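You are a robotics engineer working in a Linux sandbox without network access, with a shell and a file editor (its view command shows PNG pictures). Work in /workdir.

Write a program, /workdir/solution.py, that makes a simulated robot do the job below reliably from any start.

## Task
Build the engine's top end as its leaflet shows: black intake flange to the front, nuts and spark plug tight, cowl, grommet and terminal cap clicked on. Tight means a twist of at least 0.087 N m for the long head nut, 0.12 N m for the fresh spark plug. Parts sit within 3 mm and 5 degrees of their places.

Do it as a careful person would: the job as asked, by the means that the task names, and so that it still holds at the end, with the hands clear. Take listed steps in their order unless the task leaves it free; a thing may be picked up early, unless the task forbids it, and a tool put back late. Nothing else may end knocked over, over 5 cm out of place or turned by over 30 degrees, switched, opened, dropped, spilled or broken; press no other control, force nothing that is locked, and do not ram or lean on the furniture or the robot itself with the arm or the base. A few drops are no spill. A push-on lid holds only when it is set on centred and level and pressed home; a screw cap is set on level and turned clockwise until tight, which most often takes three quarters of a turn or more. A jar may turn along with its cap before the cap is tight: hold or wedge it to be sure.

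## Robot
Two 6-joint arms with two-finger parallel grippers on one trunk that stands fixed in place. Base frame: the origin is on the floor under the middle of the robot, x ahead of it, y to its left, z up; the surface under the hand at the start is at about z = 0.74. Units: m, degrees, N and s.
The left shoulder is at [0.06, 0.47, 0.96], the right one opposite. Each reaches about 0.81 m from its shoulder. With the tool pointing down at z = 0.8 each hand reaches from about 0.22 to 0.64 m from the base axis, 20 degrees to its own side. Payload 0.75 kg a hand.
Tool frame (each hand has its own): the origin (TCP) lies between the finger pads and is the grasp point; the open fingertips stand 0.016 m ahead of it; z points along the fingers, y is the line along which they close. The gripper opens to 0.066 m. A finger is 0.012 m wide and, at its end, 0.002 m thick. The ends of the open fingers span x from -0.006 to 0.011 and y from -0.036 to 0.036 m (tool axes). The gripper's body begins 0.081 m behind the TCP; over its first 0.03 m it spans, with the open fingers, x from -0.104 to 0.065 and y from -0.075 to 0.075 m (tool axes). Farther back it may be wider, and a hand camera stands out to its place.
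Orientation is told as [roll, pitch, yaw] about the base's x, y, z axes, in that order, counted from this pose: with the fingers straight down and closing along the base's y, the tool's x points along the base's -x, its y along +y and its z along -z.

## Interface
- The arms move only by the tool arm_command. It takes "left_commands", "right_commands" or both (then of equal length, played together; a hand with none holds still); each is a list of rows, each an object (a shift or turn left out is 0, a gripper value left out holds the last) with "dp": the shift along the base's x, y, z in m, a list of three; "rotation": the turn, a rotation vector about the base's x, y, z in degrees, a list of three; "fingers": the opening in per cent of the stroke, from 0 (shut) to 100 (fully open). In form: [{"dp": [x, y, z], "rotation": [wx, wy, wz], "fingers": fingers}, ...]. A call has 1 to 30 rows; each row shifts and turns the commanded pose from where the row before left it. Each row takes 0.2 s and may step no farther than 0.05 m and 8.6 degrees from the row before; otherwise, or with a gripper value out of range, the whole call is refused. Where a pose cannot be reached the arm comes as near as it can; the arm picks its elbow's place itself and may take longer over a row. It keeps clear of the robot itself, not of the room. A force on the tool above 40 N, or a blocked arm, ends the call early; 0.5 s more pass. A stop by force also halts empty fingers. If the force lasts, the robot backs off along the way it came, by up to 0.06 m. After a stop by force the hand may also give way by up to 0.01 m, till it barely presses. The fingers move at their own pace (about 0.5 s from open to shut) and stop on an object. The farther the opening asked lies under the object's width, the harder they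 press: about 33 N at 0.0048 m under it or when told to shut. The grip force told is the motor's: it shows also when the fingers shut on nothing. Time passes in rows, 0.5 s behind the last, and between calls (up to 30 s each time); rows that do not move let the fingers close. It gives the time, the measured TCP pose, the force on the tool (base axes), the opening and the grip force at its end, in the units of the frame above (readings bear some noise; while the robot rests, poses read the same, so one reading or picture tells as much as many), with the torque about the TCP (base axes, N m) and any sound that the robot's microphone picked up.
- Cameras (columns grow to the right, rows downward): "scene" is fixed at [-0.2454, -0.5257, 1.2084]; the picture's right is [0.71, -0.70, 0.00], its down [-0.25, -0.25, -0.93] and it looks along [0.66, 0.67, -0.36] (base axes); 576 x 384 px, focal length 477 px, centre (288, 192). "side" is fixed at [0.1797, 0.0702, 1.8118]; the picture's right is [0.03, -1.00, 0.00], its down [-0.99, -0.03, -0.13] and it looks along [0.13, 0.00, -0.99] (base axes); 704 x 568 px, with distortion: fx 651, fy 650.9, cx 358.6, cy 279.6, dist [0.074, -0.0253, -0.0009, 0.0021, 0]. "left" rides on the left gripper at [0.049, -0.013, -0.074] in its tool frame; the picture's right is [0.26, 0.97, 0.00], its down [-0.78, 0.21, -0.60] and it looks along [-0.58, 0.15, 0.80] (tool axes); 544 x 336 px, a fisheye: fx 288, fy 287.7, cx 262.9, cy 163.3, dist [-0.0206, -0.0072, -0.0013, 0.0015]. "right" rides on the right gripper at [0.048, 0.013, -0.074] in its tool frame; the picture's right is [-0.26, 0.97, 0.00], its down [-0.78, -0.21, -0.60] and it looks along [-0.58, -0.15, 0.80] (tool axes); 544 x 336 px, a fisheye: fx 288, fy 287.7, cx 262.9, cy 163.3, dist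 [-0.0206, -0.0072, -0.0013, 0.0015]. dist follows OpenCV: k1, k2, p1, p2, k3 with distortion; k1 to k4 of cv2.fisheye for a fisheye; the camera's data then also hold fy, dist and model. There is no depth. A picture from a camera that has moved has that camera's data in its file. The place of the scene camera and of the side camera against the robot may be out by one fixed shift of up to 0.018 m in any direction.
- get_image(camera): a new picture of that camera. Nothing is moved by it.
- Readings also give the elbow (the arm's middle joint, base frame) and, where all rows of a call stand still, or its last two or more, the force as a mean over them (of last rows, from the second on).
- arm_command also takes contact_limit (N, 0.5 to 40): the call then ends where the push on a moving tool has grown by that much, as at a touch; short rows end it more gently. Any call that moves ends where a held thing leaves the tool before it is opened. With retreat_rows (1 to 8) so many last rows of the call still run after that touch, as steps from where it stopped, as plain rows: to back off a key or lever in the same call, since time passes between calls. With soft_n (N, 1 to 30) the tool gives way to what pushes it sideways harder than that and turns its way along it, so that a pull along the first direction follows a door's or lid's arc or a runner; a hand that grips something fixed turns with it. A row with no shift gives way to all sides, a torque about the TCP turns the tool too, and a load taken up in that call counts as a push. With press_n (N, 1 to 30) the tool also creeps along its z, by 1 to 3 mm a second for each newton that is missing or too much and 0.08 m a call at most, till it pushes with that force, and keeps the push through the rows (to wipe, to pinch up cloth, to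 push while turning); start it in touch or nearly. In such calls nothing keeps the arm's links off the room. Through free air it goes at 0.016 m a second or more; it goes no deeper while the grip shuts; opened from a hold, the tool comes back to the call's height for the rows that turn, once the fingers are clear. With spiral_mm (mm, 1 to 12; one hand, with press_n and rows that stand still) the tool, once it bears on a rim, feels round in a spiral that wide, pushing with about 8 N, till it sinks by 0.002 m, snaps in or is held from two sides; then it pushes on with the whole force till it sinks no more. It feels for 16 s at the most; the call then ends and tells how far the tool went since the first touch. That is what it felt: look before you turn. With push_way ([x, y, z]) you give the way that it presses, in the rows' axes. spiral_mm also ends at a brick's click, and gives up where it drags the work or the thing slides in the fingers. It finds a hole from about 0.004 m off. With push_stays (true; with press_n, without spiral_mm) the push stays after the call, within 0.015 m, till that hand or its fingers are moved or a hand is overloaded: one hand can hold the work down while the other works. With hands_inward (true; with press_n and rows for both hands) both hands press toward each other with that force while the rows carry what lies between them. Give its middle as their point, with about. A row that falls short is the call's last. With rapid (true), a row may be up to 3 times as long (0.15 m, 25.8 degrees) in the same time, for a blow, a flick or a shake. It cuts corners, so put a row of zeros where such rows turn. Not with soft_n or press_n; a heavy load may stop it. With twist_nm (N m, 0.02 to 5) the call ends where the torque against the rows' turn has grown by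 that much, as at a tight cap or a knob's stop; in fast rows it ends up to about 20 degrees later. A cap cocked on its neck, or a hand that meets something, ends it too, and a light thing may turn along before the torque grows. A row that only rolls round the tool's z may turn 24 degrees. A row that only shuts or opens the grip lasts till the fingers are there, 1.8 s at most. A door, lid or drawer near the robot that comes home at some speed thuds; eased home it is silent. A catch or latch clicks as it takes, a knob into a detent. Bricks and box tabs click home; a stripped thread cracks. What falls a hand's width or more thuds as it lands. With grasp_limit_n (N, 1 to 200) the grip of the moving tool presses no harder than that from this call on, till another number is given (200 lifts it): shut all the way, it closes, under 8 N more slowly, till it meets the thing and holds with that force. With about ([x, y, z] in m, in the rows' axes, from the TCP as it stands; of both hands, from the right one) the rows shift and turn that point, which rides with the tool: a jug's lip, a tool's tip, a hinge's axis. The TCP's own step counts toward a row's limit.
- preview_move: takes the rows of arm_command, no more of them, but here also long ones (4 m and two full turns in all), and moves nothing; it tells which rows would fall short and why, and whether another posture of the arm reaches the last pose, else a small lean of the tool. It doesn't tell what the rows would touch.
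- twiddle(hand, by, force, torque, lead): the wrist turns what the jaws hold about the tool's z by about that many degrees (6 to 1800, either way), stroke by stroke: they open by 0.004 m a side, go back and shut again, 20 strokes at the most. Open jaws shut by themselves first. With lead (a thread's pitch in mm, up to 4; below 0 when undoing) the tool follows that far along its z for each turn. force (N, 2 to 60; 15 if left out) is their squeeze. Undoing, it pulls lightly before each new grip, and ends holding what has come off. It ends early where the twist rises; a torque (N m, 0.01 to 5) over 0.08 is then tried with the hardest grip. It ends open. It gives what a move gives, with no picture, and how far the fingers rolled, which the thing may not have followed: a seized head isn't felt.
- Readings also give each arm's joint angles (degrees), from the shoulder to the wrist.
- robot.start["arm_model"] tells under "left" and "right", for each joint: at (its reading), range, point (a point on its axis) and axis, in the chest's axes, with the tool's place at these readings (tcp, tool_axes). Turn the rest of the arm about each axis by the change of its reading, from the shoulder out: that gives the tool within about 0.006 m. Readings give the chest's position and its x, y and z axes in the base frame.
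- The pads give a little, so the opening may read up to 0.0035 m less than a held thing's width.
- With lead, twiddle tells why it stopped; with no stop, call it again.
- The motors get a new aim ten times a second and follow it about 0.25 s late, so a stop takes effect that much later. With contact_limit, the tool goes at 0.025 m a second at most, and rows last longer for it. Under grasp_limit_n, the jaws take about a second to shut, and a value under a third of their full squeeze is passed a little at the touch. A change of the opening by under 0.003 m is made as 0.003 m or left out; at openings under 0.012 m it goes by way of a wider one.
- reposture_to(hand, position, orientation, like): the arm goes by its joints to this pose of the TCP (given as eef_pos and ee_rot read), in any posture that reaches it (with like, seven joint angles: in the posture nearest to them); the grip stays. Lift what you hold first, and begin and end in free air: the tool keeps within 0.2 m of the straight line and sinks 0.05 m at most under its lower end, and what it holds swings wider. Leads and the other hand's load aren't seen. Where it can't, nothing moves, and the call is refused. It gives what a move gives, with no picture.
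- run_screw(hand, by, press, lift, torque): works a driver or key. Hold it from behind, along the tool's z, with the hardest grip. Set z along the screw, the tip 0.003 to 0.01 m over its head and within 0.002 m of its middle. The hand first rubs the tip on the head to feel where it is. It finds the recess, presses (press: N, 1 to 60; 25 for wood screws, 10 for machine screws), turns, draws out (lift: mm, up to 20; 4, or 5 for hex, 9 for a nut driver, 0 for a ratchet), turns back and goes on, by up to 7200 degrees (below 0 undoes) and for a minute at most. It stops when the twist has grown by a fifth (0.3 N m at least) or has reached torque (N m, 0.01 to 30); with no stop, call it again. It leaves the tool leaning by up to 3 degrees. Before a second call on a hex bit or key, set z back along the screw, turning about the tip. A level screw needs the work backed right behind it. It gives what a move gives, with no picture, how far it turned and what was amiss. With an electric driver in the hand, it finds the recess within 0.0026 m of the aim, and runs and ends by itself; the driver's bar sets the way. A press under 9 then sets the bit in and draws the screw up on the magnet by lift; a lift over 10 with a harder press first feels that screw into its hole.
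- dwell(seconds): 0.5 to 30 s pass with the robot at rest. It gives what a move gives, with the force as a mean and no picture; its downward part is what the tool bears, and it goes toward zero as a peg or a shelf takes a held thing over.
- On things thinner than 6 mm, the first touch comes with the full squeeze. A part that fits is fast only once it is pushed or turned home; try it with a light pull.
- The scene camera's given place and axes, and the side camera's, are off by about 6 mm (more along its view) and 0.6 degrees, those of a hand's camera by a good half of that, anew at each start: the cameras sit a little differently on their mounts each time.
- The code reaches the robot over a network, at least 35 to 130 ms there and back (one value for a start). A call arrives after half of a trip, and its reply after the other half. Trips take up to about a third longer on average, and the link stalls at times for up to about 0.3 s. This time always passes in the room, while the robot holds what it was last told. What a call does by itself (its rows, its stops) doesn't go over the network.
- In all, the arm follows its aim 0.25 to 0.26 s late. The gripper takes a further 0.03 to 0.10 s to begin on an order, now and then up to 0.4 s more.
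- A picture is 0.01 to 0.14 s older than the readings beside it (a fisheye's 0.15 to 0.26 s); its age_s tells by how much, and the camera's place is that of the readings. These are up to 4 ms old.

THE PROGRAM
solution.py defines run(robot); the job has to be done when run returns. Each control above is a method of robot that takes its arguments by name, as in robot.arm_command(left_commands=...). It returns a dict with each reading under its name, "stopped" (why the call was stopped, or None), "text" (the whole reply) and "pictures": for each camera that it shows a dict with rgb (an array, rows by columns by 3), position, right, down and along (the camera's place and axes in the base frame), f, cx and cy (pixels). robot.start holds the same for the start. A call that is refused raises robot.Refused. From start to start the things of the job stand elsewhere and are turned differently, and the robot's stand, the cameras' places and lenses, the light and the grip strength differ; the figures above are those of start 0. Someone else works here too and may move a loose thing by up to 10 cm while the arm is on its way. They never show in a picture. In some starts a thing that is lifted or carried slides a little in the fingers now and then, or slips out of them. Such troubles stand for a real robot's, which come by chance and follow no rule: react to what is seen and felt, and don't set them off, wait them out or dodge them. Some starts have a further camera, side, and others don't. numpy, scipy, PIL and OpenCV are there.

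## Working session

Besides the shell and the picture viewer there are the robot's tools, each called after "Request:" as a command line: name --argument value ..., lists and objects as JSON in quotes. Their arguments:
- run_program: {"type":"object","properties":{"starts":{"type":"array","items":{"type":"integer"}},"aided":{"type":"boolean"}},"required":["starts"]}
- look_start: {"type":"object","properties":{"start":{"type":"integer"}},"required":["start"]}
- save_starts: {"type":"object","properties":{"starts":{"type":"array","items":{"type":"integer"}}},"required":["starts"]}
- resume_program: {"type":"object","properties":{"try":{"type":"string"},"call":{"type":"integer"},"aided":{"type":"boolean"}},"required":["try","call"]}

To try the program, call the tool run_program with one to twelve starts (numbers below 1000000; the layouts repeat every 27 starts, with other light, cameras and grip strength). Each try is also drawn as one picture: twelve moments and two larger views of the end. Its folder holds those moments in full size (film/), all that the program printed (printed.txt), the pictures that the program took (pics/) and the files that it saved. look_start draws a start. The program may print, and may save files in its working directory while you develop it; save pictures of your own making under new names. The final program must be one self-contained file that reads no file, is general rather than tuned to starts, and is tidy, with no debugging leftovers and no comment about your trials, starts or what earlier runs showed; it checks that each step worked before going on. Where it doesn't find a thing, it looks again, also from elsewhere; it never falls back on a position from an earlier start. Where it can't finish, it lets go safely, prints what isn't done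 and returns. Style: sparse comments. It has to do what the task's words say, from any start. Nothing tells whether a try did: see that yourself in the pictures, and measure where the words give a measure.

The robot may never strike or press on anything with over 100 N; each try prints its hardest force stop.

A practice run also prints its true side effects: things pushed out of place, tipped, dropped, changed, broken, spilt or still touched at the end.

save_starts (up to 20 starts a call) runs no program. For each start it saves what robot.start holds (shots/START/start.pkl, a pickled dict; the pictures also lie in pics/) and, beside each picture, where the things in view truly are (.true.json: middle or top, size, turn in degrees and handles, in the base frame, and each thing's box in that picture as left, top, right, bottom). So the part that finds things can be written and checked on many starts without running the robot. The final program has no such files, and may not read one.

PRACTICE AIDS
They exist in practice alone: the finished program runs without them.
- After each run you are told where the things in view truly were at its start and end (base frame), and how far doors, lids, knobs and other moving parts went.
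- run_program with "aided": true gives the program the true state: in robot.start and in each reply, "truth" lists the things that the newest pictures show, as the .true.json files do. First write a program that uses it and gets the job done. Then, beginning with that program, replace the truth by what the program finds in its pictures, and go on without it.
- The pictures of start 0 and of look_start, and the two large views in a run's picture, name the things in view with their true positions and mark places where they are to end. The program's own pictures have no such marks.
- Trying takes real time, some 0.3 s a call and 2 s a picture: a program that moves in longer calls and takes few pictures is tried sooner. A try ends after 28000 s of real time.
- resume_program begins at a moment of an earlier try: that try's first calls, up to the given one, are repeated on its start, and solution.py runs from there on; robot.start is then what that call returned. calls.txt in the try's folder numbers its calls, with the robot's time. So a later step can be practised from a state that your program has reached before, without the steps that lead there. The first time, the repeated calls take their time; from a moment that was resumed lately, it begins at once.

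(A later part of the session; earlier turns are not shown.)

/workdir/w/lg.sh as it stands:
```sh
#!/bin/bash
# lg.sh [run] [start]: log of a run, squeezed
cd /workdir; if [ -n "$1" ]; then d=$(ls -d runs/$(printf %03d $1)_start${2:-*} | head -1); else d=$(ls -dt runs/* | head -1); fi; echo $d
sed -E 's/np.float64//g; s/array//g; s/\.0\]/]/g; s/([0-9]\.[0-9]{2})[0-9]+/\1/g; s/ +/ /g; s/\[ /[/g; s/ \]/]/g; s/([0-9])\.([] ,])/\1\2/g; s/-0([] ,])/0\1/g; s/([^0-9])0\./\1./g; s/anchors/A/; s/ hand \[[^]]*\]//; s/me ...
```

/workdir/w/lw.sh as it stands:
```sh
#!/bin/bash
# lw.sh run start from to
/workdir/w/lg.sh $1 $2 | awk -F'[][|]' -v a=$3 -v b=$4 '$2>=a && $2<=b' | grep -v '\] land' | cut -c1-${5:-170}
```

```bash
cd /workdir; cat w/src/c_parts.py; cat w/b65.py w/b64.py w/lab.py
```

```text
# ---------------------------------------------------------------- the hand and the engine

LENS_RIM = 1.02
TIP = np.array([3.0, 0.0, 16.75])
WIDE = 66.0


def finger_solids(gap, show=''):
    """Each finger is a wedge under a thick root; its pad leans in toward the tip."""
    out = []
    for s in (1, -1):
        def section(x0, x1, y0, y1):
            return rectangle(x1 - x0, y1 - y0, x=(x0 + x1) / 2, y=s * (gap + y0 + y1) / 2)
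        waist = section(-23.6, 15.2, 5.3, 25.2)
        out.append(Solid(waist, -52, 0, section(-4.75, 4.7, 0.1, 2.8), show=show, place=shift(*TIP)))
        out.append(Solid(section(-31, 27, 7, 30), -72, -52, waist, show='', place=shift(*TIP)))
    return out


def finger_lines(gap):
    """The edges of the fingers that their own camera sees."""
    def pad(x, slope, back):
        return [x + slope * back, gap / 2 + 0.07 + 0.101 * back, -back]

    def flank(back):
        return [4.69 + 0.2026 * back, gap / 2 + 2.79 + 0.431 * back, -back]
    lines = [(pad(-4.76, -0.362, 2), pad(-4.76, -0.362, 58), 22), (flank(2), flank(50), 22),
             (pad(-2.8, 0, 0), pad(2.7, 0, 0), 8), (pad(6.1, 0, 71.8), pad(17.1, 0, 71.8), 6),
             (pad(-4.91, 0.2026, 28), pad(-4.91, 0.2026, 58), 10), (pad(5.36, -0.364, 28), pad(5.36, -0.364, 50), 8)]
    return Wires([(TIP + np.multiply(a, [1, s, 1]), TIP + np.multiply(b, [1, s, 1]), n) for a, b, n in lines for s in (1, -1)])


STUDS = 20.0 * np.array([(1, 1), (-1, 1), (-1, -1), (1, -1)])
DECK, PISTON_TOP, STUD_TOP = 81.85, 109.95, 156.9
CRANK = shift(z=46) @ turn('y', 90)
CRANKCASE = Shape(
    Solid(rectangle(111.3, 131.4, x=9.8), 0.7, 5, pitch=4),
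    Solid(rectangle(56.4, 60.4, 6), DECK - 8, DECK, holes=[(0, 0, 18.45)], show='thc'),
    Solid(rectangle(62, 62), 5, DECK - 6, show=''),
    Solid(rectangle(44, 96), 5, 14, show=''),
    rod(16.78, DECK - 8, PISTON_TOP, show='tsc'),
    rod(42, 28, 61, place=CRANK, show=''), rod(18, -44, -28, place=CRANK, show=''), rod(7, -60, -44, place=CRANK, show=''),
    *[rod(2.57, DECK, STUD_TOP - 1.4, x=x, y=y, show='s', pitch=2.5) for x, y in STUDS],
    *[rod(2.75, STUD_TOP - 1.4, STUD_TOP, 1.6, x=x, y=y, pitch=0.4) for x, y in STUDS],
    *[rod(4.75, 5, 9.7, x=9.8 + 46.15 * a, y=56 * b, pitch=4) for a in (1, -1) for b in (1, -1)])


# ---------------------------------------------------------------- the parts

def tool_pose(point, azimuth, tilt, roll=0.0):
    """The tool at a point, leaning by tilt from straight down so that it points along the azimuth."""
    return shift(*point) @ turn('z', azimuth) @ turn('y', -np.asarray(tilt)) @ turn('z', roll) @ DOWN


def grips(point, width, azimuths=(0,), bite=5.0, tilts=range(-60, 61, 6), dislike=0, asides=(0,)):
    """Ways to hold a part at a point that lies bite behind the fingertips: pose of the tool, width, cost, and False for no pinch."""
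    return [(tool_pose(point, azimuth, tilt) @ shift(*[aside, 0, bite] - TIP), width,
             dislike + 4 * abs(aside) + abs(tilt) * (0.3 if tilt > 0 else 0.45), False)
            for aside in asides for azimuth in azimuths for tilt in tilts]


def pinches(width, azimuth, dislike, per_degree=1.5):
    """Ways to take a thin part off a surface, with the fingertips' lower corner on that surface."""
    out = []
    for side in 1, -1:
        for tilt, inset in (0, 3.7), (0, 2.2), (6, 0.5), (12, 0), (18, 0), (26, -0.5), (34, -0.5):
            tool = tool_pose((-side * inset, 0, 0.4), 0, side * tilt) @ shift(*-TIP - [side * 4.7, 0, 0])
            out.append((turn('z', azimuth) @ tool, width, dislike + per_degree * tilt + 5 * (3.7 - inset), True))
    return out


def endwise(length, radius, spins=range(0, 360, 90)):
    """Ways to hold a part that lies on its side by its two ends."""
    return [(turn('z', spin) @ shift(z=length / 2) @ turn('x', 90) @ tool, *rest) for spin in spins
            for tool, *rest in grips((0, 0, radius), length, bite=3, tilts=range(-48, 49, 12), dislike=20)]


def stud_holes(radius):
    return [(x, y, radius) for x, y in STUDS]


class Kind:
    """A sort of thing, in a frame at the middle of its foot.

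    It looks the same when turned by period (0: round) or, if it flips, upside down. It may stand at any of the levels,
    or lie with its axis at the height lies, or in one of its falls: pairs of a slant and a spin about its axis.
    If wide and flat, it may be propped on something. sure is the share of its edges that has to show.
    """

    def __init__(self, name, period, *solids, tint, sure, count=1, squeeze=200, ways=(), flips=False, lies=None, levels=(0,), falls=()):
        self.name, self.period, self.squeeze, self.flips, self.lies = name, period, squeeze, flips, lies
        self.tint, self.sure, self.count = np.array(tint), sure, count
        self.shape = Shape(*solids)
        self.height, self.radius = float(self.shape.corners[:, 2].max()), float(norm(self.shape.corners[:, :2]).max())
        if ways:
            self.tools, self.widths, self.costs, self.pinched = map(np.array, zip(*ways))
        self.turns = turn('z', np.arange(0, 360, period or 15))
        self.twins = EVERY_15 if period == 60 else self.turns  # the jaws turn a hexagon to their own yaw
        if flips:
            self.twins = np.r_[self.twins, shift(z=self.height) @ turn('x', 180) @ self.twins]
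        yaws = np.arange(0, period or 1, min(20, 300 / self.radius))
        self.rests = [shift(z=z) @ turn('z', yaw) for z in levels for yaw in yaws]
        if lies:
            self.rests += [self.lying(yaw) for yaw in range(0, 180 if flips else 360, 12)]
        self.falls = [self.slanted(yaw, *fall) for fall in falls
                      for yaw in (yaws if fall[0] == 180 else np.arange(0, 360, min(12, 200 / self.radius)))]
        self.props = [self.slanted(yaw, slant, spin) for slant in (20, 35, 50) * (self.radius > max(15, 1.3 * self.height))
                      for spin in range(0, period or 1, 90) for yaw in np.arange(0, 360, 300 / self.radius)]

    def slanted(self, yaw, slant, spin):
        T = turn('z', yaw) @ turn('y', slant) @ turn('z', spin) @ shift(z=-self.height / 2)
        return shift(z=-carry(T, self.shape.corners)[:, 2].min()) @ T

    def lying(self, yaw):
        return shift(z=self.lies) @ turn('z', yaw) @ turn('y', 90) @ turn('z', 30) @ shift(z=-self.height / 2)


STEEP = range(-138, 139, 6)
FLAT = range(30, 61, 6)
OVER = [tilt for tilt in range(-174, 181, 6) if abs(tilt) > 40]
RIB = 15.0
BORE = [(0, 0, 17.13)] + stud_holes(3.47)
INTAKE = shift(z=23) @ turn('y', -90)

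BASE_GASKET = Kind(
    'base gasket', 180,
    Solid(rectangle(55.8, 59.8, 6), 0, 1.5, holes=[(0, 0, 19.1)] + stud_holes(3.75)),
    ways=grips((0, 0, 0.7), 60, bite=8, dislike=4) + grips((0, 0, 0.7), 56, [90], 8) + grips((0, -15, 0.7), 56, [90], 8, FLAT, 20)
    + pinches(60, 0, 30) + pinches(56, 90, 30),
    squeeze=6, levels=(0, RIB), tint=(0, -0.5, -0.1), sure=0.6)
BARREL = Kind(
    'barrel', 360,
    Solid(rectangle(56.6, 60.4, 6.7), 1, 12.2, holes=BORE, show='bhc'), Solid(rectangle(58.1, 64, 7.5), 12.2, 47.8, holes=BORE, show='tsc'),
    Solid(rectangle(53.8, 53.8, 5.9), 47.8, 48, holes=BORE, show='thc'),
    Solid(rectangle(23, 27.8, 3), 29, 34.2, place=INTAKE, show='ts'), rod(6, 34.2, 34.3, place=INTAKE, show='t'),
    ways=grips((0, 0, 42), 58, [90, 270], 4) + grips((0, 24, 41), 16, [0, 180], 6, dislike=15)
    + grips((0, -24, 41), 16, [0, 180], 6, dislike=15) + grips((0, 0, 25), 64, [0, 180], 0, OVER, 70) + endwise(48, 23),
    falls=[(90, 0), (90, 90), (90, 180), (90, 270), (180, 0)], tint=(-0.15, -0.03, 0.09), sure=0.52)
COPPER_GASKET = Kind(
    'copper gasket', 180,
    Solid(rectangle(53.9, 53.9, 6), 0, 1, holes=[(0, 0, 17.6)] + stud_holes(3.75)),
    ways=grips((0, 0, 0.5), 54, [0, 90], 8) + pinches(54, 0, 30, 12) + pinches(54, 90, 30, 12),
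    squeeze=6, levels=(0, RIB), tint=(-0.2, 0.25, -0.17), sure=0.6)
COPPER_GASKET.rests = [rest for rest in COPPER_GASKET.rests if abs(rest[0, 0]) > 0.68]  # it is square, and goes on turned as it lies
HEAD = Kind(
    'head', 180,
    Solid(rectangle(58, 64, 7.2), 2.2, 13.8, holes=stud_holes(3.62), show='tbshc'), Solid(rectangle(54, 54, 6), 0, 2.2, show=''),
    rod(11.3, 13.8, 27.2, show='ts'), rod(8, 27.2, 27.25, holes=[(0, 0, 7.07)], show='hc'),
    ways=grips((0, 0, 22.5), 22, range(0, 180, 15), 4) + grips((0, 0, 7), 58, [90], 2, OVER, 30) + endwise(13.8, 24),
    falls=[(90, 0), (90, 90), (180, 0)], tint=(-0.15, -0.04, 0.11), sure=0.5)
WASHER = Kind(
    'washer', 0,
    rod(6.95, 0, 1.6, holes=[(0, 0, 3.46)], show='tbhc', pitch=1),
    ways=grips((0, 0, 0.8), 14, bite=3.3, asides=(0, -2, 2)) + pinches(14, 0, 15, 2.5),
    count=4, squeeze=12, flips=True, levels=(0, 6, RIB), tint=(0, -0.03, 0.13), sure=0.62)
WASHER.rests += [shift(z=z) @ turn('z', yaw) @ turn('x', slant) for z, slant in ((9.6, 31), (11, 45)) for yaw in range(0, 360, 90)]
NUT = Kind(
    'nut', 60,
    Solid(polygon(10, 6), 0, 16, holes=[(0, 0, 2.97)], show='tbshc', pitch=1),
    ways=grips((0, 0, 11), 10, bite=3, tilts=STEEP) + grips((0, 0, 10), 10, bite=1, tilts=STEEP, dislike=6) + endwise(16, 0, [0]),
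    count=4, flips=True, lies=5.0, tint=(-0.25, 0.1, -0.45), sure=0.4)
PLUG = Kind(
    'spark plug', 60,
    rod(6.65, 0, 7.85, show='bs'), rod(8.95, 7.85, 11.9, show='bs'), Solid(polygon(18.9, 6), 11.9, 19, show='tbsc'),
    rod(7.35, 19, 25.8, 5.3, show='s'), rod(5.3, 25.8, 36.9, show='ts'), rod(2.85, 39, 45.1, show='ts'),
    ways=grips((0, 0, 16.5), 19, bite=3, tilts=STEEP) + grips((0, 0, 32), 10.6, bite=4, tilts=STEEP, dislike=25) + endwise(45.1, 0, [0]),
    lies=9.5, levels=(0, 4.7), falls=[(slant, 30) for slant in (55, 74, 104, 118)], tint=(-0.1, -0.04, 0.07), sure=0.44)
COWL = Kind(
    'cowl', 180,
    Solid(rectangle(64.8, 70.9, 9.1), 0, 32.7, holes=[(0, 0, 14.7)], show='tbs'), rod(18.8, 32.7, 43, holes=[(0, 0, 14.7)], show='tshc'),
    *[Solid(rectangle(43.5, 3, y=y), 32.6, 32.7, show='t') for y in (-30.1, -24.05, 24.05, 30.1)],
    ways=grips((0, 0, 39.5), 37.6, range(0, 180, 15), 3) + grips((0, 0, 40.5), 37.6, [0, 90], 1, OVER, 20)
    + grips((0, 0, 15), 64.8, [90], 0, OVER, 90) + endwise(32.7, 31),
    falls=[(90, 0), (90, 90), (180, 0)], tint=(-0.9, 0.84, 0.2), sure=0.5)
GROMMET = Kind(
    'grommet', 0,
    rod(20.9, 6.6, 13.4, holes=[(0, 0, 11.7)], show='tbs'), rod(20.9, 13.4, 15, 18.3, holes=[(0, 0, 11.7)], show='th'),
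    rod(14.5, 0, 6.6, holes=[(0, 0, 11.8)], show='bsh'),
    ways=grips((0, 0, 11), 41.8, bite=2.5) + grips((-11, 0, 11), 39, bite=2.5, tilts=FLAT, dislike=20)
    + grips((0, 16.3, 11), 9.2, bite=2.5, dislike=25) + grips((0, -16.3, 11), 9.2, bite=2.5, dislike=25)
    + grips((0, 0, 8.5), 41.8, [0], 1.5, OVER, 20),
    squeeze=10, falls=[(90, 0), (180, 0)], tint=(-1.05, -0.04, 0.1), sure=0.55)
CAP = Kind(
    'terminal cap', 0,
    rod(8.7, 0, 30, show='bs'), rod(8.7, 30, 32.5, 6.4, show='tbs'), rod(8, 0, 0.1, holes=[(0, 0, 6)], show='hc'),
    ways=grips((0, 0, 23), 17.4, bite=4, tilts=STEEP) + endwise(32.5, 0, [0]), lies=8.7, tint=(-0.45, 0.42, -0.45), sure=0.6)

RACK_RIBS, RAIL_RIBS = (-66, -22, 22, 66), (-60, -30, 30, 60)
RACK = Kind(
    'washer rack', 180,
    Solid(rectangle(24, 160), 0, 6, show='tsc'), *[Solid(rectangle(24, 8.4, y=y), 6, RIB, show='tsc') for y in RACK_RIBS],
    tint=(-0.2, 0.1, -0.09), sure=0.46)
RAILS = Kind(
    'gasket rails', 180,
    Solid(rectangle(40, 160), 0, 6, show='tsc'), *[Solid(rectangle(40, 8, y=y), 6, RIB, show='tsc') for y in RAIL_RIBS],
    tint=(-0.2, 0.1, -0.12), sure=0.36)
BLOCK = Kind('plug block', 90, Solid(rectangle(34, 34), 0, 15.6, show='tbsc'), tint=(-0.4, 0.13, -0.14), sure=0.55)

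GASKETS, HOLDERS = (BASE_GASKET, COPPER_GASKET), (RAILS, RACK, BLOCK)
KINDS = BARREL, COWL, BASE_GASKET, COPPER_GASKET, HEAD, GROMMET, *HOLDERS, CAP, PLUG, NUT, WASHER
PARTS = [kind for kind in KINDS if kind not in HOLDERS]
# What tells a part from its reverse: the barrel's orange port and the cap's dark mouth.
MARKS = {BARREL: (INTAKE @ shift(z=34.5), turn('z', 180), (0, 1, -1), 0.35), CAP: (DOWN, shift(z=CAP.height) @ DOWN, (-1, 0, 0), 1.02)}
SHARES_GROUND = {RAILS: GASKETS, BASE_GASKET: (RAILS,), COPPER_GASKET: (RAILS,), PLUG: (BLOCK,), WASHER: (RACK, RAILS)}


class Part(Frame):
    def __init__(self, kind, pose):
        super().__init__(pose, kind.shape)
        self.kind, self.mounted, self.staged, self.doubted = kind, False, False, False

    @property
    def middle(self):
        return carry(self.pose, [0, 0, self.kind.height / 2])

    @property
    def foot(self):
        return self.pose[2, 3]

    @property
    def sure(self):
        """A washer that leans is dull and shows less."""
        return self.kind.sure * (0.7 if self.kind is WASHER and abs(self.pose[2, 2]) < 0.92 else 1)

    def settle(self):
        """Takes a resting part as level where its lean is too small to be real."""
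        axis, middle = self.pose[:3, 2] * np.sign(self.pose[2, 2]), self.middle
        if norm(axis[:2]) * max(self.kind.radius, self.kind.height) < 1.3:
            self.local = nudged(self.local, np.r_[np.degrees(np.cross(axis, [0, 0, 1])), 0, 0, 0])
            self.local = shift(*middle - self.middle) @ self.local


class Seat:
    """Where a part goes. On the way down it has to pass gates, each from an upper height of its foot to a lower."""

    def __init__(self, kind, z, gates, clear=STUD_TOP, xy=(0, 0), drop=0.0, lead=None):
        self.kind, self.pose, self.gates, self.clear, self.drop, self.lead = kind, shift(*xy, z), gates, clear, drop, lead
        self.z, self.part, self.done, self.clicks = z, None, False, 0

    def is_met(self):
        """Whether its part is on it, or hangs where the next part or a turn will bring it down."""
        miss = (self.part.pose - self.pose)[:3, 3]
        slant = 42 if self.kind is WASHER else 25 if self.kind.height < 3 else 7
        return norm(miss[:2]) < 3 and miss[2] < self.drop + 2.5 and lean(self.part.pose) < slant


def seats():
    head, plate, plug_top = DECK + 50.5, DECK + 64.5, 198.0
    crosswise = STUDS[[0, 2, 1, 3]]
    return [Seat(BASE_GASKET, DECK, [(STUD_TOP, 150)], drop=15),
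            Seat(BARREL, DECK + 1.5, [(STUD_TOP, 148), (PISTON_TOP, 103)]),
            Seat(COPPER_GASKET, DECK + 49.5, [(STUD_TOP, 149)], drop=10),
            Seat(HEAD, head, [(STUD_TOP, 149)]),
            *[Seat(WASHER, plate, [(STUD_TOP, 152.8)], xy=xy, drop=7.3) for xy in crosswise],
            *[Seat(NUT, plate + 1.6, [(STUD_TOP, 152)], xy=xy, drop=6.4, lead=1.0) for xy in crosswise],
            Seat(PLUG, 152.8, [(161.7, 155)], clear=165, drop=5, lead=1.25),
            Seat(COWL, 136.2, [(146.5, 141)], clear=plug_top, drop=1),
            Seat(GROMMET, 174, [(179.2, 176)], clear=plug_top, drop=2),
            Seat(CAP, 182, [(190.5, 184.5)], clear=plug_top, drop=1.7)]

FIRST = 623
_at_rest = Planner.at_rest
def at_rest(self, arm):
    force = START - FIRST in (3, 6) and not self.part.staged and abs(self.part.pose[2, 2]) < 0.5
    return _at_rest(self, arm) + 190 * force * (self.kind.widths < self.kind.height - 1) + 0 * arm.q[0] - 150 * force * (self.kind.widths > self.kind.height - 1)
Planner.at_rest = at_rest
def SPECIAL(job):
    k = START - FIRST
    drop_lab(job, *[([4], 99), ([4], 99), ([8], 99), ([8], 99), ([8], 99), ([12], 99), ([12, 15], 2), ([15, 14], 4), ([0], 99), ([2], 99), ([13, 14], 4), ([3, 1], 5)][k])

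LIMIT = 3000; TRIES = 9
_loose = Bench.loose
Bench.loose = lambda self, *kinds: [p for p in _loose(self, *kinds) if not getattr(p, 'veiled', 0) or len(kinds) > 3]
def searches2(self, kind):
    for s in _searches(self, kind):
        if s[1] == 240: break
        save(self, 's%d' % DEV['calls']); log('search', len(s[0]), s[1:], np.mean(s[0], 0).round()); yield s
Bench.searches = searches2
class Held(BaseException): pass
_lower = lower
def lower(bench, arm, seat, goal): raise Held(arm)
RND = np.random.RandomState(START)
def toss(job, arm, home):
    bench, part = job.bench, arm.held; order = [s.kind for s in job.seats]; relief = bench.relief()
    gone = [p for p in bench.things if p.kind in order[:order.index(part.kind)]]
    for _ in range(300):
        d = RND.rand() ** 2 * 130; spot = home - unit(home) * d + RND.randn(2) * (8 + 0.15 * d + _ / 5)
        if norm(spot) < 65 + part.kind.radius or any(norm(p.middle[:2] - spot) < p.kind.radius + part.kind.radius + 12 for p in gone): continue
        mid = np.r_[spot, relief.depth(np.r_[spot, 0.][None], 14) + 22 + part.kind.height / 2 + RND.rand() * (25 + 0.8 * d)]
        T = arm.hand @ turn('y', RND.uniform(-45, 45)); T = shift(*mid - carry(T @ part.local, [0, 0, part.kind.height / 2])) @ T
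        q = arm.calibration.joints(T); q2 = arm.calibration.joints(shift(*-unit(home) * RND.rand() * 14, 6) @ T)
        if min(joint_margin(q), joint_margin(q2)) > 2 and relief.reach_depth(arm, q, 4) == 0: break
    else: q = q2 = arm.q
    travel(arm, q, relief); log('DROP', part.kind.name, part.middle.round(), round(lean(part.pose)))
    try: arm.follow([q2, arm.gap + 12])
    except Trouble: pass
    arm.slipped = True
def cycle(job, seat, home):
    bench = job.bench; bench.tried = []
    try: job.mount(seat)
    except Held as h:
        log('CYCLE ok'); toss(job, h.args[0], home); return True
    except Trouble as trouble:
        log('STOPPED', trouble)
        try: job.free_hands(seat)
        except Trouble: pass
def drop_lab(job, indices, rounds):
    bench = job.bench; homes = {i: [p.middle[:2] for p in _loose(bench, job.seats[i].kind)] for i in indices}; indices = list(indices); n = 0
    while indices:
        for i in list(indices):
            seat = job.seats[i]; rest = _loose(bench, seat.kind)
            if not rest and seat.kind.count > 1: indices.remove(i); continue
            for p in rest: p.veiled = p is not rest[0]
            bench.hunts.pop(seat.kind, None)
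            for _ in range(rounds):
                n += 1; bench.mirages = []
                try:
                    if not cycle(job, seat, homes[i][n % len(homes[i])]):
                        if seat.kind.count == 1: indices.remove(i)
                        for p in bench.loose(seat.kind): bench.things.remove(p)
                        break
                    job.free_hands(seat)
                except Trouble as trouble: log('TROUBLE lab', trouble)
FIRST = 611
def SPECIAL(job):
    k = START - FIRST
    drop_lab(job, *[([4], 99), ([4], 99), ([4], 99), ([4], 99), ([4], 99), ([8], 99), ([8], 99), ([8], 99), ([12, 15], 1), ([12, 15, 14], 1), ([0, 2, 14], 1), ([1, 3, 13], 1)][k])


def secure(self, seat): return True
Job.secure = secure
DROP = {}
_sweep = sweep
def sweep(arm, path):
    plan = arm.held and DROP.get(arm.held.kind)
    if plan:
        P = (arm.calibration.hand(np.array(path)) @ arm.held.local)[:, :3, 3]; r = plan[0]
        near = np.flatnonzero(norm(P[:, :2]) < r) if r > 1 else [int(r * len(path))]
        if len(near):
            plan.pop(0); k = near[0]; log('DROP', arm.held.kind.name, P[k].round()); arm.bias, arm.drift = np.zeros(6), np.eye(4)
            arm.follow(list(path[:k + 1]) + [arm.gap + 12] + list(path[k + 1:k + 2])); arm.slipped = True
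            raise Trouble('the part was dropped on purpose')
    _sweep(arm, path)
def upset(job, seat, slant, spins, near=None):
    bench, kind = job.bench, seat.kind; part = bench.find(kind)[0]; pl = Planner(bench, part, seat); best = []
    log('=== upset', kind.name, slant, spins)
    spots = {tuple(s[0, :2, 3].round()) for s in Planner(bench, Part(COWL, part.pose), seat).stages()}
    for arm in job.rig.arms:
        start = pl.at_rest(arm)
        for spot in spots:
            poses = shift(*spot) @ np.array([kind.slanted(yaw, slant, spin) for yaw in range(START % 30, 360, 30) for spin in spins])
            c = pl.at_stage(arm, poses, kind.tools, kind.widths) + start.min(0) + 40 * np.random.RandomState(START).rand(len(poses), 1) + (0 if near is None else norm(np.subtract(spot, near)))
            i, way = np.unravel_index(c.argmin(), c.shape); best.append((c.min(), arm, way, poses[i]))
    c, arm, way, goal = min(best, key=lambda b: b[0]); log('upset cost', c, goal[:3, 3].round())
    views = bench.examine(arm, part); twin = kind.twins[pl.at_rest(arm)[:, way].argmin()]
    if kind is BARREL and not getattr(part, 'again', 0): part.again = 1; return upset(job, seat, slant, spins)
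    pick(bench, arm, part, way, twin, views); set_down(bench, arm, goal, look=False)
    return arm, part
def attempt(job, i, *upsetting):
    seat = job.seats[i]
    try:
        if upsetting: job.bench.forget(upset(job, seat, *upsetting)[1], True)
    except Trouble as trouble: log('TROUBLE upset', trouble)
    try: job.mount(seat); return True
    except Trouble as trouble:
        log('STOPPED', trouble)
        try: job.free_hands(seat)
        except Trouble: pass
_searches = Bench.searches
def searches(self, kind):
    for s in _searches(self, kind):
        save(self, 's%d' % DEV['calls']); log('search', len(s[0]), s[1:], np.mean(s[0], 0).round()); yield s
        if s[1] == 240: break
Bench.searches = searches
```

```bash
cd /workdir; w/lw.sh 65 631 640 912 170 | head -90
```

```text
[640|112] found base gasket []
[640|112] search 3 (203.41, False) [-150 25]
[656|115] found base gasket []
[656|115] search 18 (280, False) [-20 5]
[726|131] found base gasket [((.83), ([-117, 249, 2]), 3)]
[726|131] plan base gasket left cost 501 direct 578 pick 453 way 64 w 56 end 2 tilt 6 stage [-135 271 15] lean 0
[737|133] examine base gasket left [((.88), ([1.3 , .55, 9.42]), 20)] TRUE[-115 249 10] err[-.5 .6 1.2] tilt 20
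[737|133] plan base gasket left cost 91 direct 161 pick 43 way 62 w 56 end 2 tilt 0 stage [-135 271 15] lean 0
[741|134] last look .96/214 [0 0 0 -.2 .2 0] TRUE[-115 249 10] err[-.4 .5 1] tilt 20
[754|134] gap 39.5 for 56 force 3.0 miss [1.4 .2 -1.6]
[758|134] TROUBLE the fingers missed the base gasket 
[758|134] === deliver 0 base gasket t=893 real 923
[758|134] plan base gasket left cost 92 direct 161 pick 44 way 62 w 56 end 2 tilt 0 stage [-135 271 15] lean 0
[767|136] examine base gasket left [((.9), ([-7.28, 1.64, -.06]), 20)] TRUE[-122 251 10] err[-.7 .2 .9] tilt 19
[767|136] plan base gasket left cost 93 direct 163 pick 45 way 62 w 56 end 2 tilt 0 stage [-135 271 15] lean 0
[771|137] last look .91/214 [0 0 0 -.1 .1 0] TRUE[-122 251 10] err[-.6 .1 .6] tilt 19
[782|137] gap 45.5 for 56 force 2.4 miss [2.3 -.5 -.9]
[786|137] TROUBLE the fingers missed the base gasket 
[786|137] === deliver 0 base gasket t=928 real 953
[786|137] plan base gasket left cost 94 direct 163 pick 46 way 62 w 56 end 2 tilt 0 stage [-135 271 15] lean 0
[795|139] examine base gasket left [((.87), ([-1.64, -.65, .35]), 20)] TRUE[-124 250 10] err[-.2 .5 1] tilt 20
[795|139] plan base gasket left cost 91 direct 161 pick 43 way 69 w 56 end 2 tilt 0 stage [-135 271 15] lean 0
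[795|139] plan copper gasket left cost inf direct inf pick 24390 way 0 w 54 end 2 tilt 60 
[804|141] examine copper gasket left [((.96), ([.02, .55, .23]), 0)] TRUE[-135 180 16] err[-.2 .6 0] tilt 0
[804|141] plan copper gasket left cost inf direct inf pick 23995 way 0 w 54 end 2 tilt 60 
[804|141] TROUBLE no arm can take the copper gasket 
[804|141] === deliver 0 base gasket t=952 real 975
[804|141] plan base gasket left cost 91 direct 161 pick 43 way 69 w 56 end 2 tilt 0 stage [-135 271 15] lean 0
[813|143] examine base gasket left [((.89), ([.11, -.09, -.05]), 20)] TRUE[-124 250 10] err[-.1 .4 1.1] tilt 20
[813|143] plan base gasket left cost 93 direct 163 pick 45 way 69 w 56 end 2 tilt 0 stage [-135 271 15] lean 0
[813|143] plan copper gasket left cost inf direct inf pick 24359 way 0 w 54 end 2 tilt 60 
[822|145] examine copper gasket left [((.96), ([.06, .03, .05]), 1)] TRUE[-135 180 16] err[-.2 .6 .2] tilt 0
[822|145] plan copper gasket left cost inf direct inf pick 24278 way 0 w 54 end 2 tilt 60 
[822|145] TROUBLE no arm can take the copper gasket 
[822|145] === deliver 0 base gasket t=974 real 996
[822|145] plan base gasket left cost 93 direct 163 pick 45 way 69 w 56 end 2 tilt 0 stage [-135 271 15] lean 0
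[831|147] examine base gasket left [((.89), ([-.07, -.02, -.36]), 20)] TRUE[-124 250 10] err[-.2 .4 .7] tilt 20
[831|147] plan base gasket left cost 92 direct 161 pick 44 way 69 w 56 end 2 tilt 0 stage [-135 271 15] lean 0
[831|147] plan copper gasket left cost inf direct inf pick 24307 way 0 w 54 end 2 tilt 60 
[840|149] examine copper gasket left [((.96), ([-.09, .08, -.01]), 0)] TRUE[-135 180 16] err[-.3 .7 .2] tilt 0
[840|149] plan copper gasket left cost inf direct inf pick 24319 way 0 w 54 end 2 tilt 60 
[840|149] TROUBLE no arm can take the copper gasket 
[840|149] === deliver 0 base gasket t=997 real 1015
[840|149] plan base gasket left cost 92 direct 161 pick 44 way 69 w 56 end 2 tilt 0 stage [-135 271 15] lean 0
[849|151] examine base gasket left [((.88), ([.03, -.02, .02]), 20)] TRUE[-124 250 10] err[-.2 .4 1.1] tilt 20
[849|151] plan base gasket left cost 91 direct 161 pick 43 way 69 w 56 end 2 tilt 0 stage [-135 271 15] lean 0
[849|151] plan copper gasket left cost inf direct inf pick 24274 way 0 w 54 end 2 tilt 60 
[858|153] examine copper gasket left [((.94), ([.18, -.09, -.05]), 0)] TRUE[-135 180 16] err[-.1 .6 .2] tilt 0
[858|153] plan copper gasket left cost inf direct inf pick 24337 way 0 w 54 end 2 tilt 60 
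[858|153] TROUBLE no arm can take the copper gasket 
[858|153] === deliver 0 base gasket t=1020 real 1034
[858|153] plan base gasket left cost 91 direct 161 pick 43 way 69 w 56 end 2 tilt 0 stage [-135 271 15] lean 0
[867|155] examine base gasket left [((.88), ([0 , -.05, -.55]), 20)] TRUE[-124 250 10] err[-.2 .3 .6] tilt 20
[867|155] plan base gasket left cost 96 direct 165 pick 47 way 69 w 56 end 2 tilt 0 stage [-135 271 15] lean 0
[867|155] plan copper gasket left cost inf direct inf pick 24223 way 0 w 54 end 2 tilt 60 
[876|157] examine copper gasket left [((.96), ([-.07, .08, -.01]), 0)] TRUE[-135 180 16] err[-.2 .7 .1] tilt 0
[876|157] plan copper gasket left cost inf direct inf pick 24229 way 0 w 54 end 2 tilt 60 
[876|157] TROUBLE no arm can take the copper gasket 
[876|157] === deliver 0 base gasket t=1043 real 1055
[876|157] plan base gasket left cost 96 direct 165 pick 47 way 69 w 56 end 2 tilt 0 stage [-135 271 15] lean 0
[885|159] examine base gasket left [((.88), ([.13, .01, .2]), 20)] TRUE[-124 250 10] err[-.1 .3 1.1] tilt 20
[885|159] plan base gasket left cost 90 direct 159 pick 42 way 69 w 56 end 2 tilt 0 stage [-135 271 15] lean 0
[885|159] plan copper gasket left cost inf direct inf pick 24388 way 0 w 54 end 2 tilt 60 
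[894|161] examine copper gasket left [((.97), ([.13, -.09, -.17]), 0)] TRUE[-135 180 16] err[0 .6 0] tilt 0
[894|161] plan copper gasket left cost inf direct inf pick 24374 way 0 w 54 end 2 tilt 60 
[894|161] TROUBLE no arm can take the copper gasket 
[894|161] === deliver 0 base gasket t=1066 real 1079
[894|161] plan base gasket left cost 90 direct 159 pick 42 way 69 w 56 end 2 tilt 0 stage [-135 271 15] lean 0
[903|163] examine base gasket left [((.89), ([-.17, .16, -.17]), 20)] TRUE[-124 250 10] err[-.3 .5 1] tilt 20
[903|163] plan base gasket left cost 94 direct 163 pick 46 way 69 w 56 end 2 tilt 0 stage [-135 271 15] lean 0
[903|163] plan copper gasket left cost inf direct inf pick 23884 way 0 w 54 end 2 tilt 60 
[912|165] examine copper gasket left [((.95), ([-.14, -.07, .02]), 0)] TRUE[-135 180 16] err[-.2 .6 .2] tilt 0
[912|165] plan copper gasket left cost inf direct inf pick 23852 way 0 w 54 end 2 tilt 60 
[912|165] TROUBLE no arm can take the copper gasket 
[912|165] STOPPED the base gasket could not be fitted
```

```bash
cd /workdir; w/lw.sh 65 629 540 836 170 | head -60; echo; w/lw.sh 65 634 590 842 170 | head -50
```

```text
[544|92] examine spark plug right [((.76), ([.87, .48, -.36]), 90)] TRUE[-87 -115 9] err[-.1 .4 .1] yaw 30 tilt 90
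[544|92] plan spark plug right cost 47 direct 47 pick 42 way 31 w 19.0 end 1 tilt 48 
[548|93] last look .70/126 [0 0 0 .3 .1 .1] TRUE[-87 -115 9] err[-.2 .4 0] yaw 30 tilt 90
[557|93] gap 17.5 for 19.0 force 33.5 miss [-.7 1.1 -.3]
[560|93] CYCLE ok
[562|93] DROP spark plug [-20 -75 116] 121
[563|93] SOUND {} ['heard: thud']
[567|93] === deliver 12 spark plug t=766 real 870
[584|97] found spark plug [((.55), ([-188, -83, 13]), 118)]
[584|97] plan spark plug left cost 473 direct 477 pick 227 way 39 w 19.0 end 1 tilt 96 stage [-8 244 9] lean 90
[595|99] examine spark plug nothing TRUE[41 -131 8] err[-228.9 47.9 5.2] yaw 22 tilt 102
[599|100] examine spark plug nothing TRUE[41 -131 8] err[-228.9 47.9 5.2] yaw 22 tilt 102
[599|100] TROUBLE the spark plug is no longer where it was 
[599|100] === deliver 12 spark plug t=817 real 916
[618|104] found spark plug []
[618|104] search 4 (170, False) [-25 -150]
[635|108] found spark plug []
[635|108] search 3 (175.91, False) [40 90]
[650|111] found spark plug []
[650|111] search 3 (175.91, False) [-190 33]
[663|114] found spark plug []
[663|114] search 18 (280, False) [-20 5]
[731|130] found spark plug []
[731|130] search 6 (230, True) [-17 -67]
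[756|136] found spark plug []
[756|136] search 4 (150, True) [0 0]
[778|140] found spark plug []
[778|140] search 3 (175.91, True) [80 61]
[793|143] found spark plug []
[793|143] search 3 (175.91, True) [-189 30]
[806|146] found spark plug []
[806|146] search 3 (175.91, True) [7 -296]
[821|149] found spark plug []
[821|149] search 3 (175.91, True) [-137 468]
[836|152] found spark plug []
[836|152] STOPPED the spark plug cannot be found
[836|152] === deliver 15 terminal cap t=1248 real 1527
[836|152] plan terminal cap right cost -55 direct inf pick -113 way 51 w 32.5 end 0 tilt 90 stage [-87 -96 9] lean 90

[591|109] last look .86/397 [0 0 0 -.1 -.2 -.4] TRUE[-61 148 24] err[-.4 0 0] tilt 0
[604|109] gap 57.3 for 58 force 33.6 miss [0 -.2 -.2]
[607|109] CYCLE ok
[609|109] DROP barrel [-27 111 72] 42
[613|109] === deliver 1 barrel t=800 real 878
[626|112] found barrel []
[626|112] search 3 (205.11, False) [54 86]
[639|115] found barrel []
[639|115] search 3 (205.11, False) [93 7]
[650|117] found barrel []
[650|117] search 18 (280, False) [-20 5]
[720|133] found barrel []
[720|133] search 6 (230, True) [-24 99]
[747|139] found barrel []
[747|139] search 4 (150, True) [0 0]
[767|143] found barrel []
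[767|143] search 3 (205.11, True) [61 86]
[782|146] found barrel []
[782|146] search 3 (205.11, True) [-112 8]
[797|149] found barrel []
[797|149] search 3 (205.11, True) [-140 469]
[812|152] found barrel []
[812|152] search 3 (205.11, True) [188 -91]
[827|155] found barrel []
[827|155] search 3 (205.11, True) [-10 430]
[842|158] found barrel []
[842|158] STOPPED the barrel cannot be found
[842|158] === deliver 3 head t=1158 real 1251
[842|158] plan head left cost 7 direct 7 pick 7 way 202 w 22.0 end 0 tilt 18 
```

```bash
cd /workdir; w/lw.sh 65 623 1560 1845 170 | head -50; echo; w/lw.sh 65 632 2400 2600 170 | head -70
```

```text
[1561|199] === deliver 4 washer t=2235 real 2602
[1578|203] found washer [((1.0), ([-154, -290, 16]), 7)]
[1578|203] plan washer right cost 31 direct 31 pick 26 way 4 w 14 end 0 tilt 36 
[1587|205] examine washer right [((.9), ([-.44, -.22, 0]), 2)] unseen
[1587|205] plan washer right cost 24 direct 24 pick 24 way 16 w 14 end 0 tilt 36 
[1591|206] last look .70/66 [0 0 0 0 -.1 .2] unseen
[1602|206] gap 13.1 for 14 force 9.4 miss [1 1.2 0]
[1605|206] CYCLE ok
[1607|206] DROP washer [-152 -169 46] 1
[1612|206] === deliver 4 washer t=2299 real 2659
[1629|210] found washer []
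[1629|210] search 4 (170, False) [-156 -225]
[1646|214] found washer []
[1646|214] search 3 (171.95, False) [-104 -236]
[1659|217] found washer []
[1659|217] search 3 (171.95, False) [-221 53]
[1674|220] found washer []
[1674|220] search 18 (280, False) [-20 5]
[1742|236] found washer []
[1742|236] search 6 (230, True) [-147 -162]
[1767|242] found washer []
[1767|242] search 4 (150, True) [0 0]
[1789|246] found washer []
[1789|246] search 3 (171.95, True) [-103 -235]
[1802|249] found washer []
[1802|249] search 3 (171.95, True) [-24 -276]
[1815|252] found washer []
[1815|252] search 3 (171.95, True) [139 100]
[1830|255] found washer []
[1830|255] search 3 (171.95, True) [242 -291]
[1845|258] found washer []
[1845|258] STOPPED the washer cannot be found
[1845|258] === deliver 4 washer t=2595 real 2922
[1845|258] plan washer right cost 85 direct 345 pick 29 way 63 w 14 end 0 tilt 0 stage [-156 -247 15] lean 0

[2404|373] examine copper gasket nothing TRUE[-134 181 21] err[0 -.5 -5.5] tilt 16
[2408|374] examine copper gasket left [((.96), ([.06, .68, 4.04]), 15)] TRUE[-134 181 21] err[.1 .1 -1.5] tilt 16
[2408|374] plan copper gasket left cost 3 direct 3 pick 2 way 31 w 54 end 1 tilt 0 
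[2412|375] last look .85/206 [0 0 0 .3 .1 .1] TRUE[-134 181 21] err[-.1 .2 .4] tilt 16
[2423|375] gap 53.6 for 54 force 5.7 miss [.8 -.1 -.4]
[2426|375] CYCLE ok
[2428|375] DROP copper gasket [-89 137 73] 10
[2433|375] === deliver 2 copper gasket t=2955 real 2770
[2450|379] found copper gasket [((.98), ([-90, 136, 2]), 7)]
[2450|379] plan copper gasket left cost 68 direct 92 pick 31 way 42 w 54 end 1 tilt 0 stage [-135 181 15] lean 0
[2459|381] examine copper gasket left [((.99), ([-.04, .31, 2.11]), 7)] TRUE[-90 136 4] err[-.1 .1 -.1] tilt 7
[2459|381] plan copper gasket left cost 68 direct 92 pick 31 way 42 w 54 end 1 tilt 0 stage [-135 181 15] lean 0
[2463|382] last look .97/206 [0 0 0 .1 -.2 -.3] TRUE[-90 136 4] err[-.2 .2 .1] tilt 7
[2485|382] gap 53.6 for 54 force 3.6 miss [.1 2 -3.1]
[2492|383] M .92/190 A .67 grip [-1 -5.1 0 -1.7 0 .8] at [-131.8 180.5 36.1] lean 5.5 gap 53.6 F [2 -1 -1] TRUE[-132 180 37] err[.2 .5 -.4] tilt 5
[2501|383] STOP reposture_to stopped (left hand): the force on the tool passed its limit at 47 N (the readings are from after the stop); the commanded pose is now the Md 
[2501|383] TROUBLE the left arm was stopped on its way 
[2512|383] STOP reposture_to stopped (left hand): the force on the tool passed its limit at 46 N (the readings are from after the stop); the commanded pose is now the Md 
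[2512|383] TROUBLE the left arm was stopped on its way 
[2523|383] STOP reposture_to stopped (left hand): the force on the tool passed its limit at 49 N (the readings are from after the stop); the commanded pose is now the Md 
[2523|383] TROUBLE the left arm was stopped on its way 
[2534|383] STOP reposture_to stopped (left hand): the force on the tool passed its limit at 47 N (the readings are from after the stop); the commanded pose is now the Md 
[2534|383] TROUBLE the left arm was stopped on its way 
[2545|383] STOP reposture_to stopped (left hand): the force on the tool passed its limit at 46 N (the readings are from after the stop); the commanded pose is now the Md 
[2545|383] TROUBLE the left arm was stopped on its way 
[2556|383] STOP reposture_to stopped (left hand): the force on the tool passed its limit at 48 N (the readings are from after the stop); the commanded pose is now the Md 
[2556|383] TROUBLE the left arm was stopped on its way 
[2563|383] set down [-.2 -.3 .3 2.5 .5 .5] F [-2 3 6] miss [2.5 .5 .5]
[2584|387] found barrel [((.92), ([9, 184, 24]), 0)]
[2584|387] found base gasket [((.96), ([-137, 273, 16]), 1)]
[2584|387] found copper gasket [((.94), ([-133, 180, 16]), 0)]
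```

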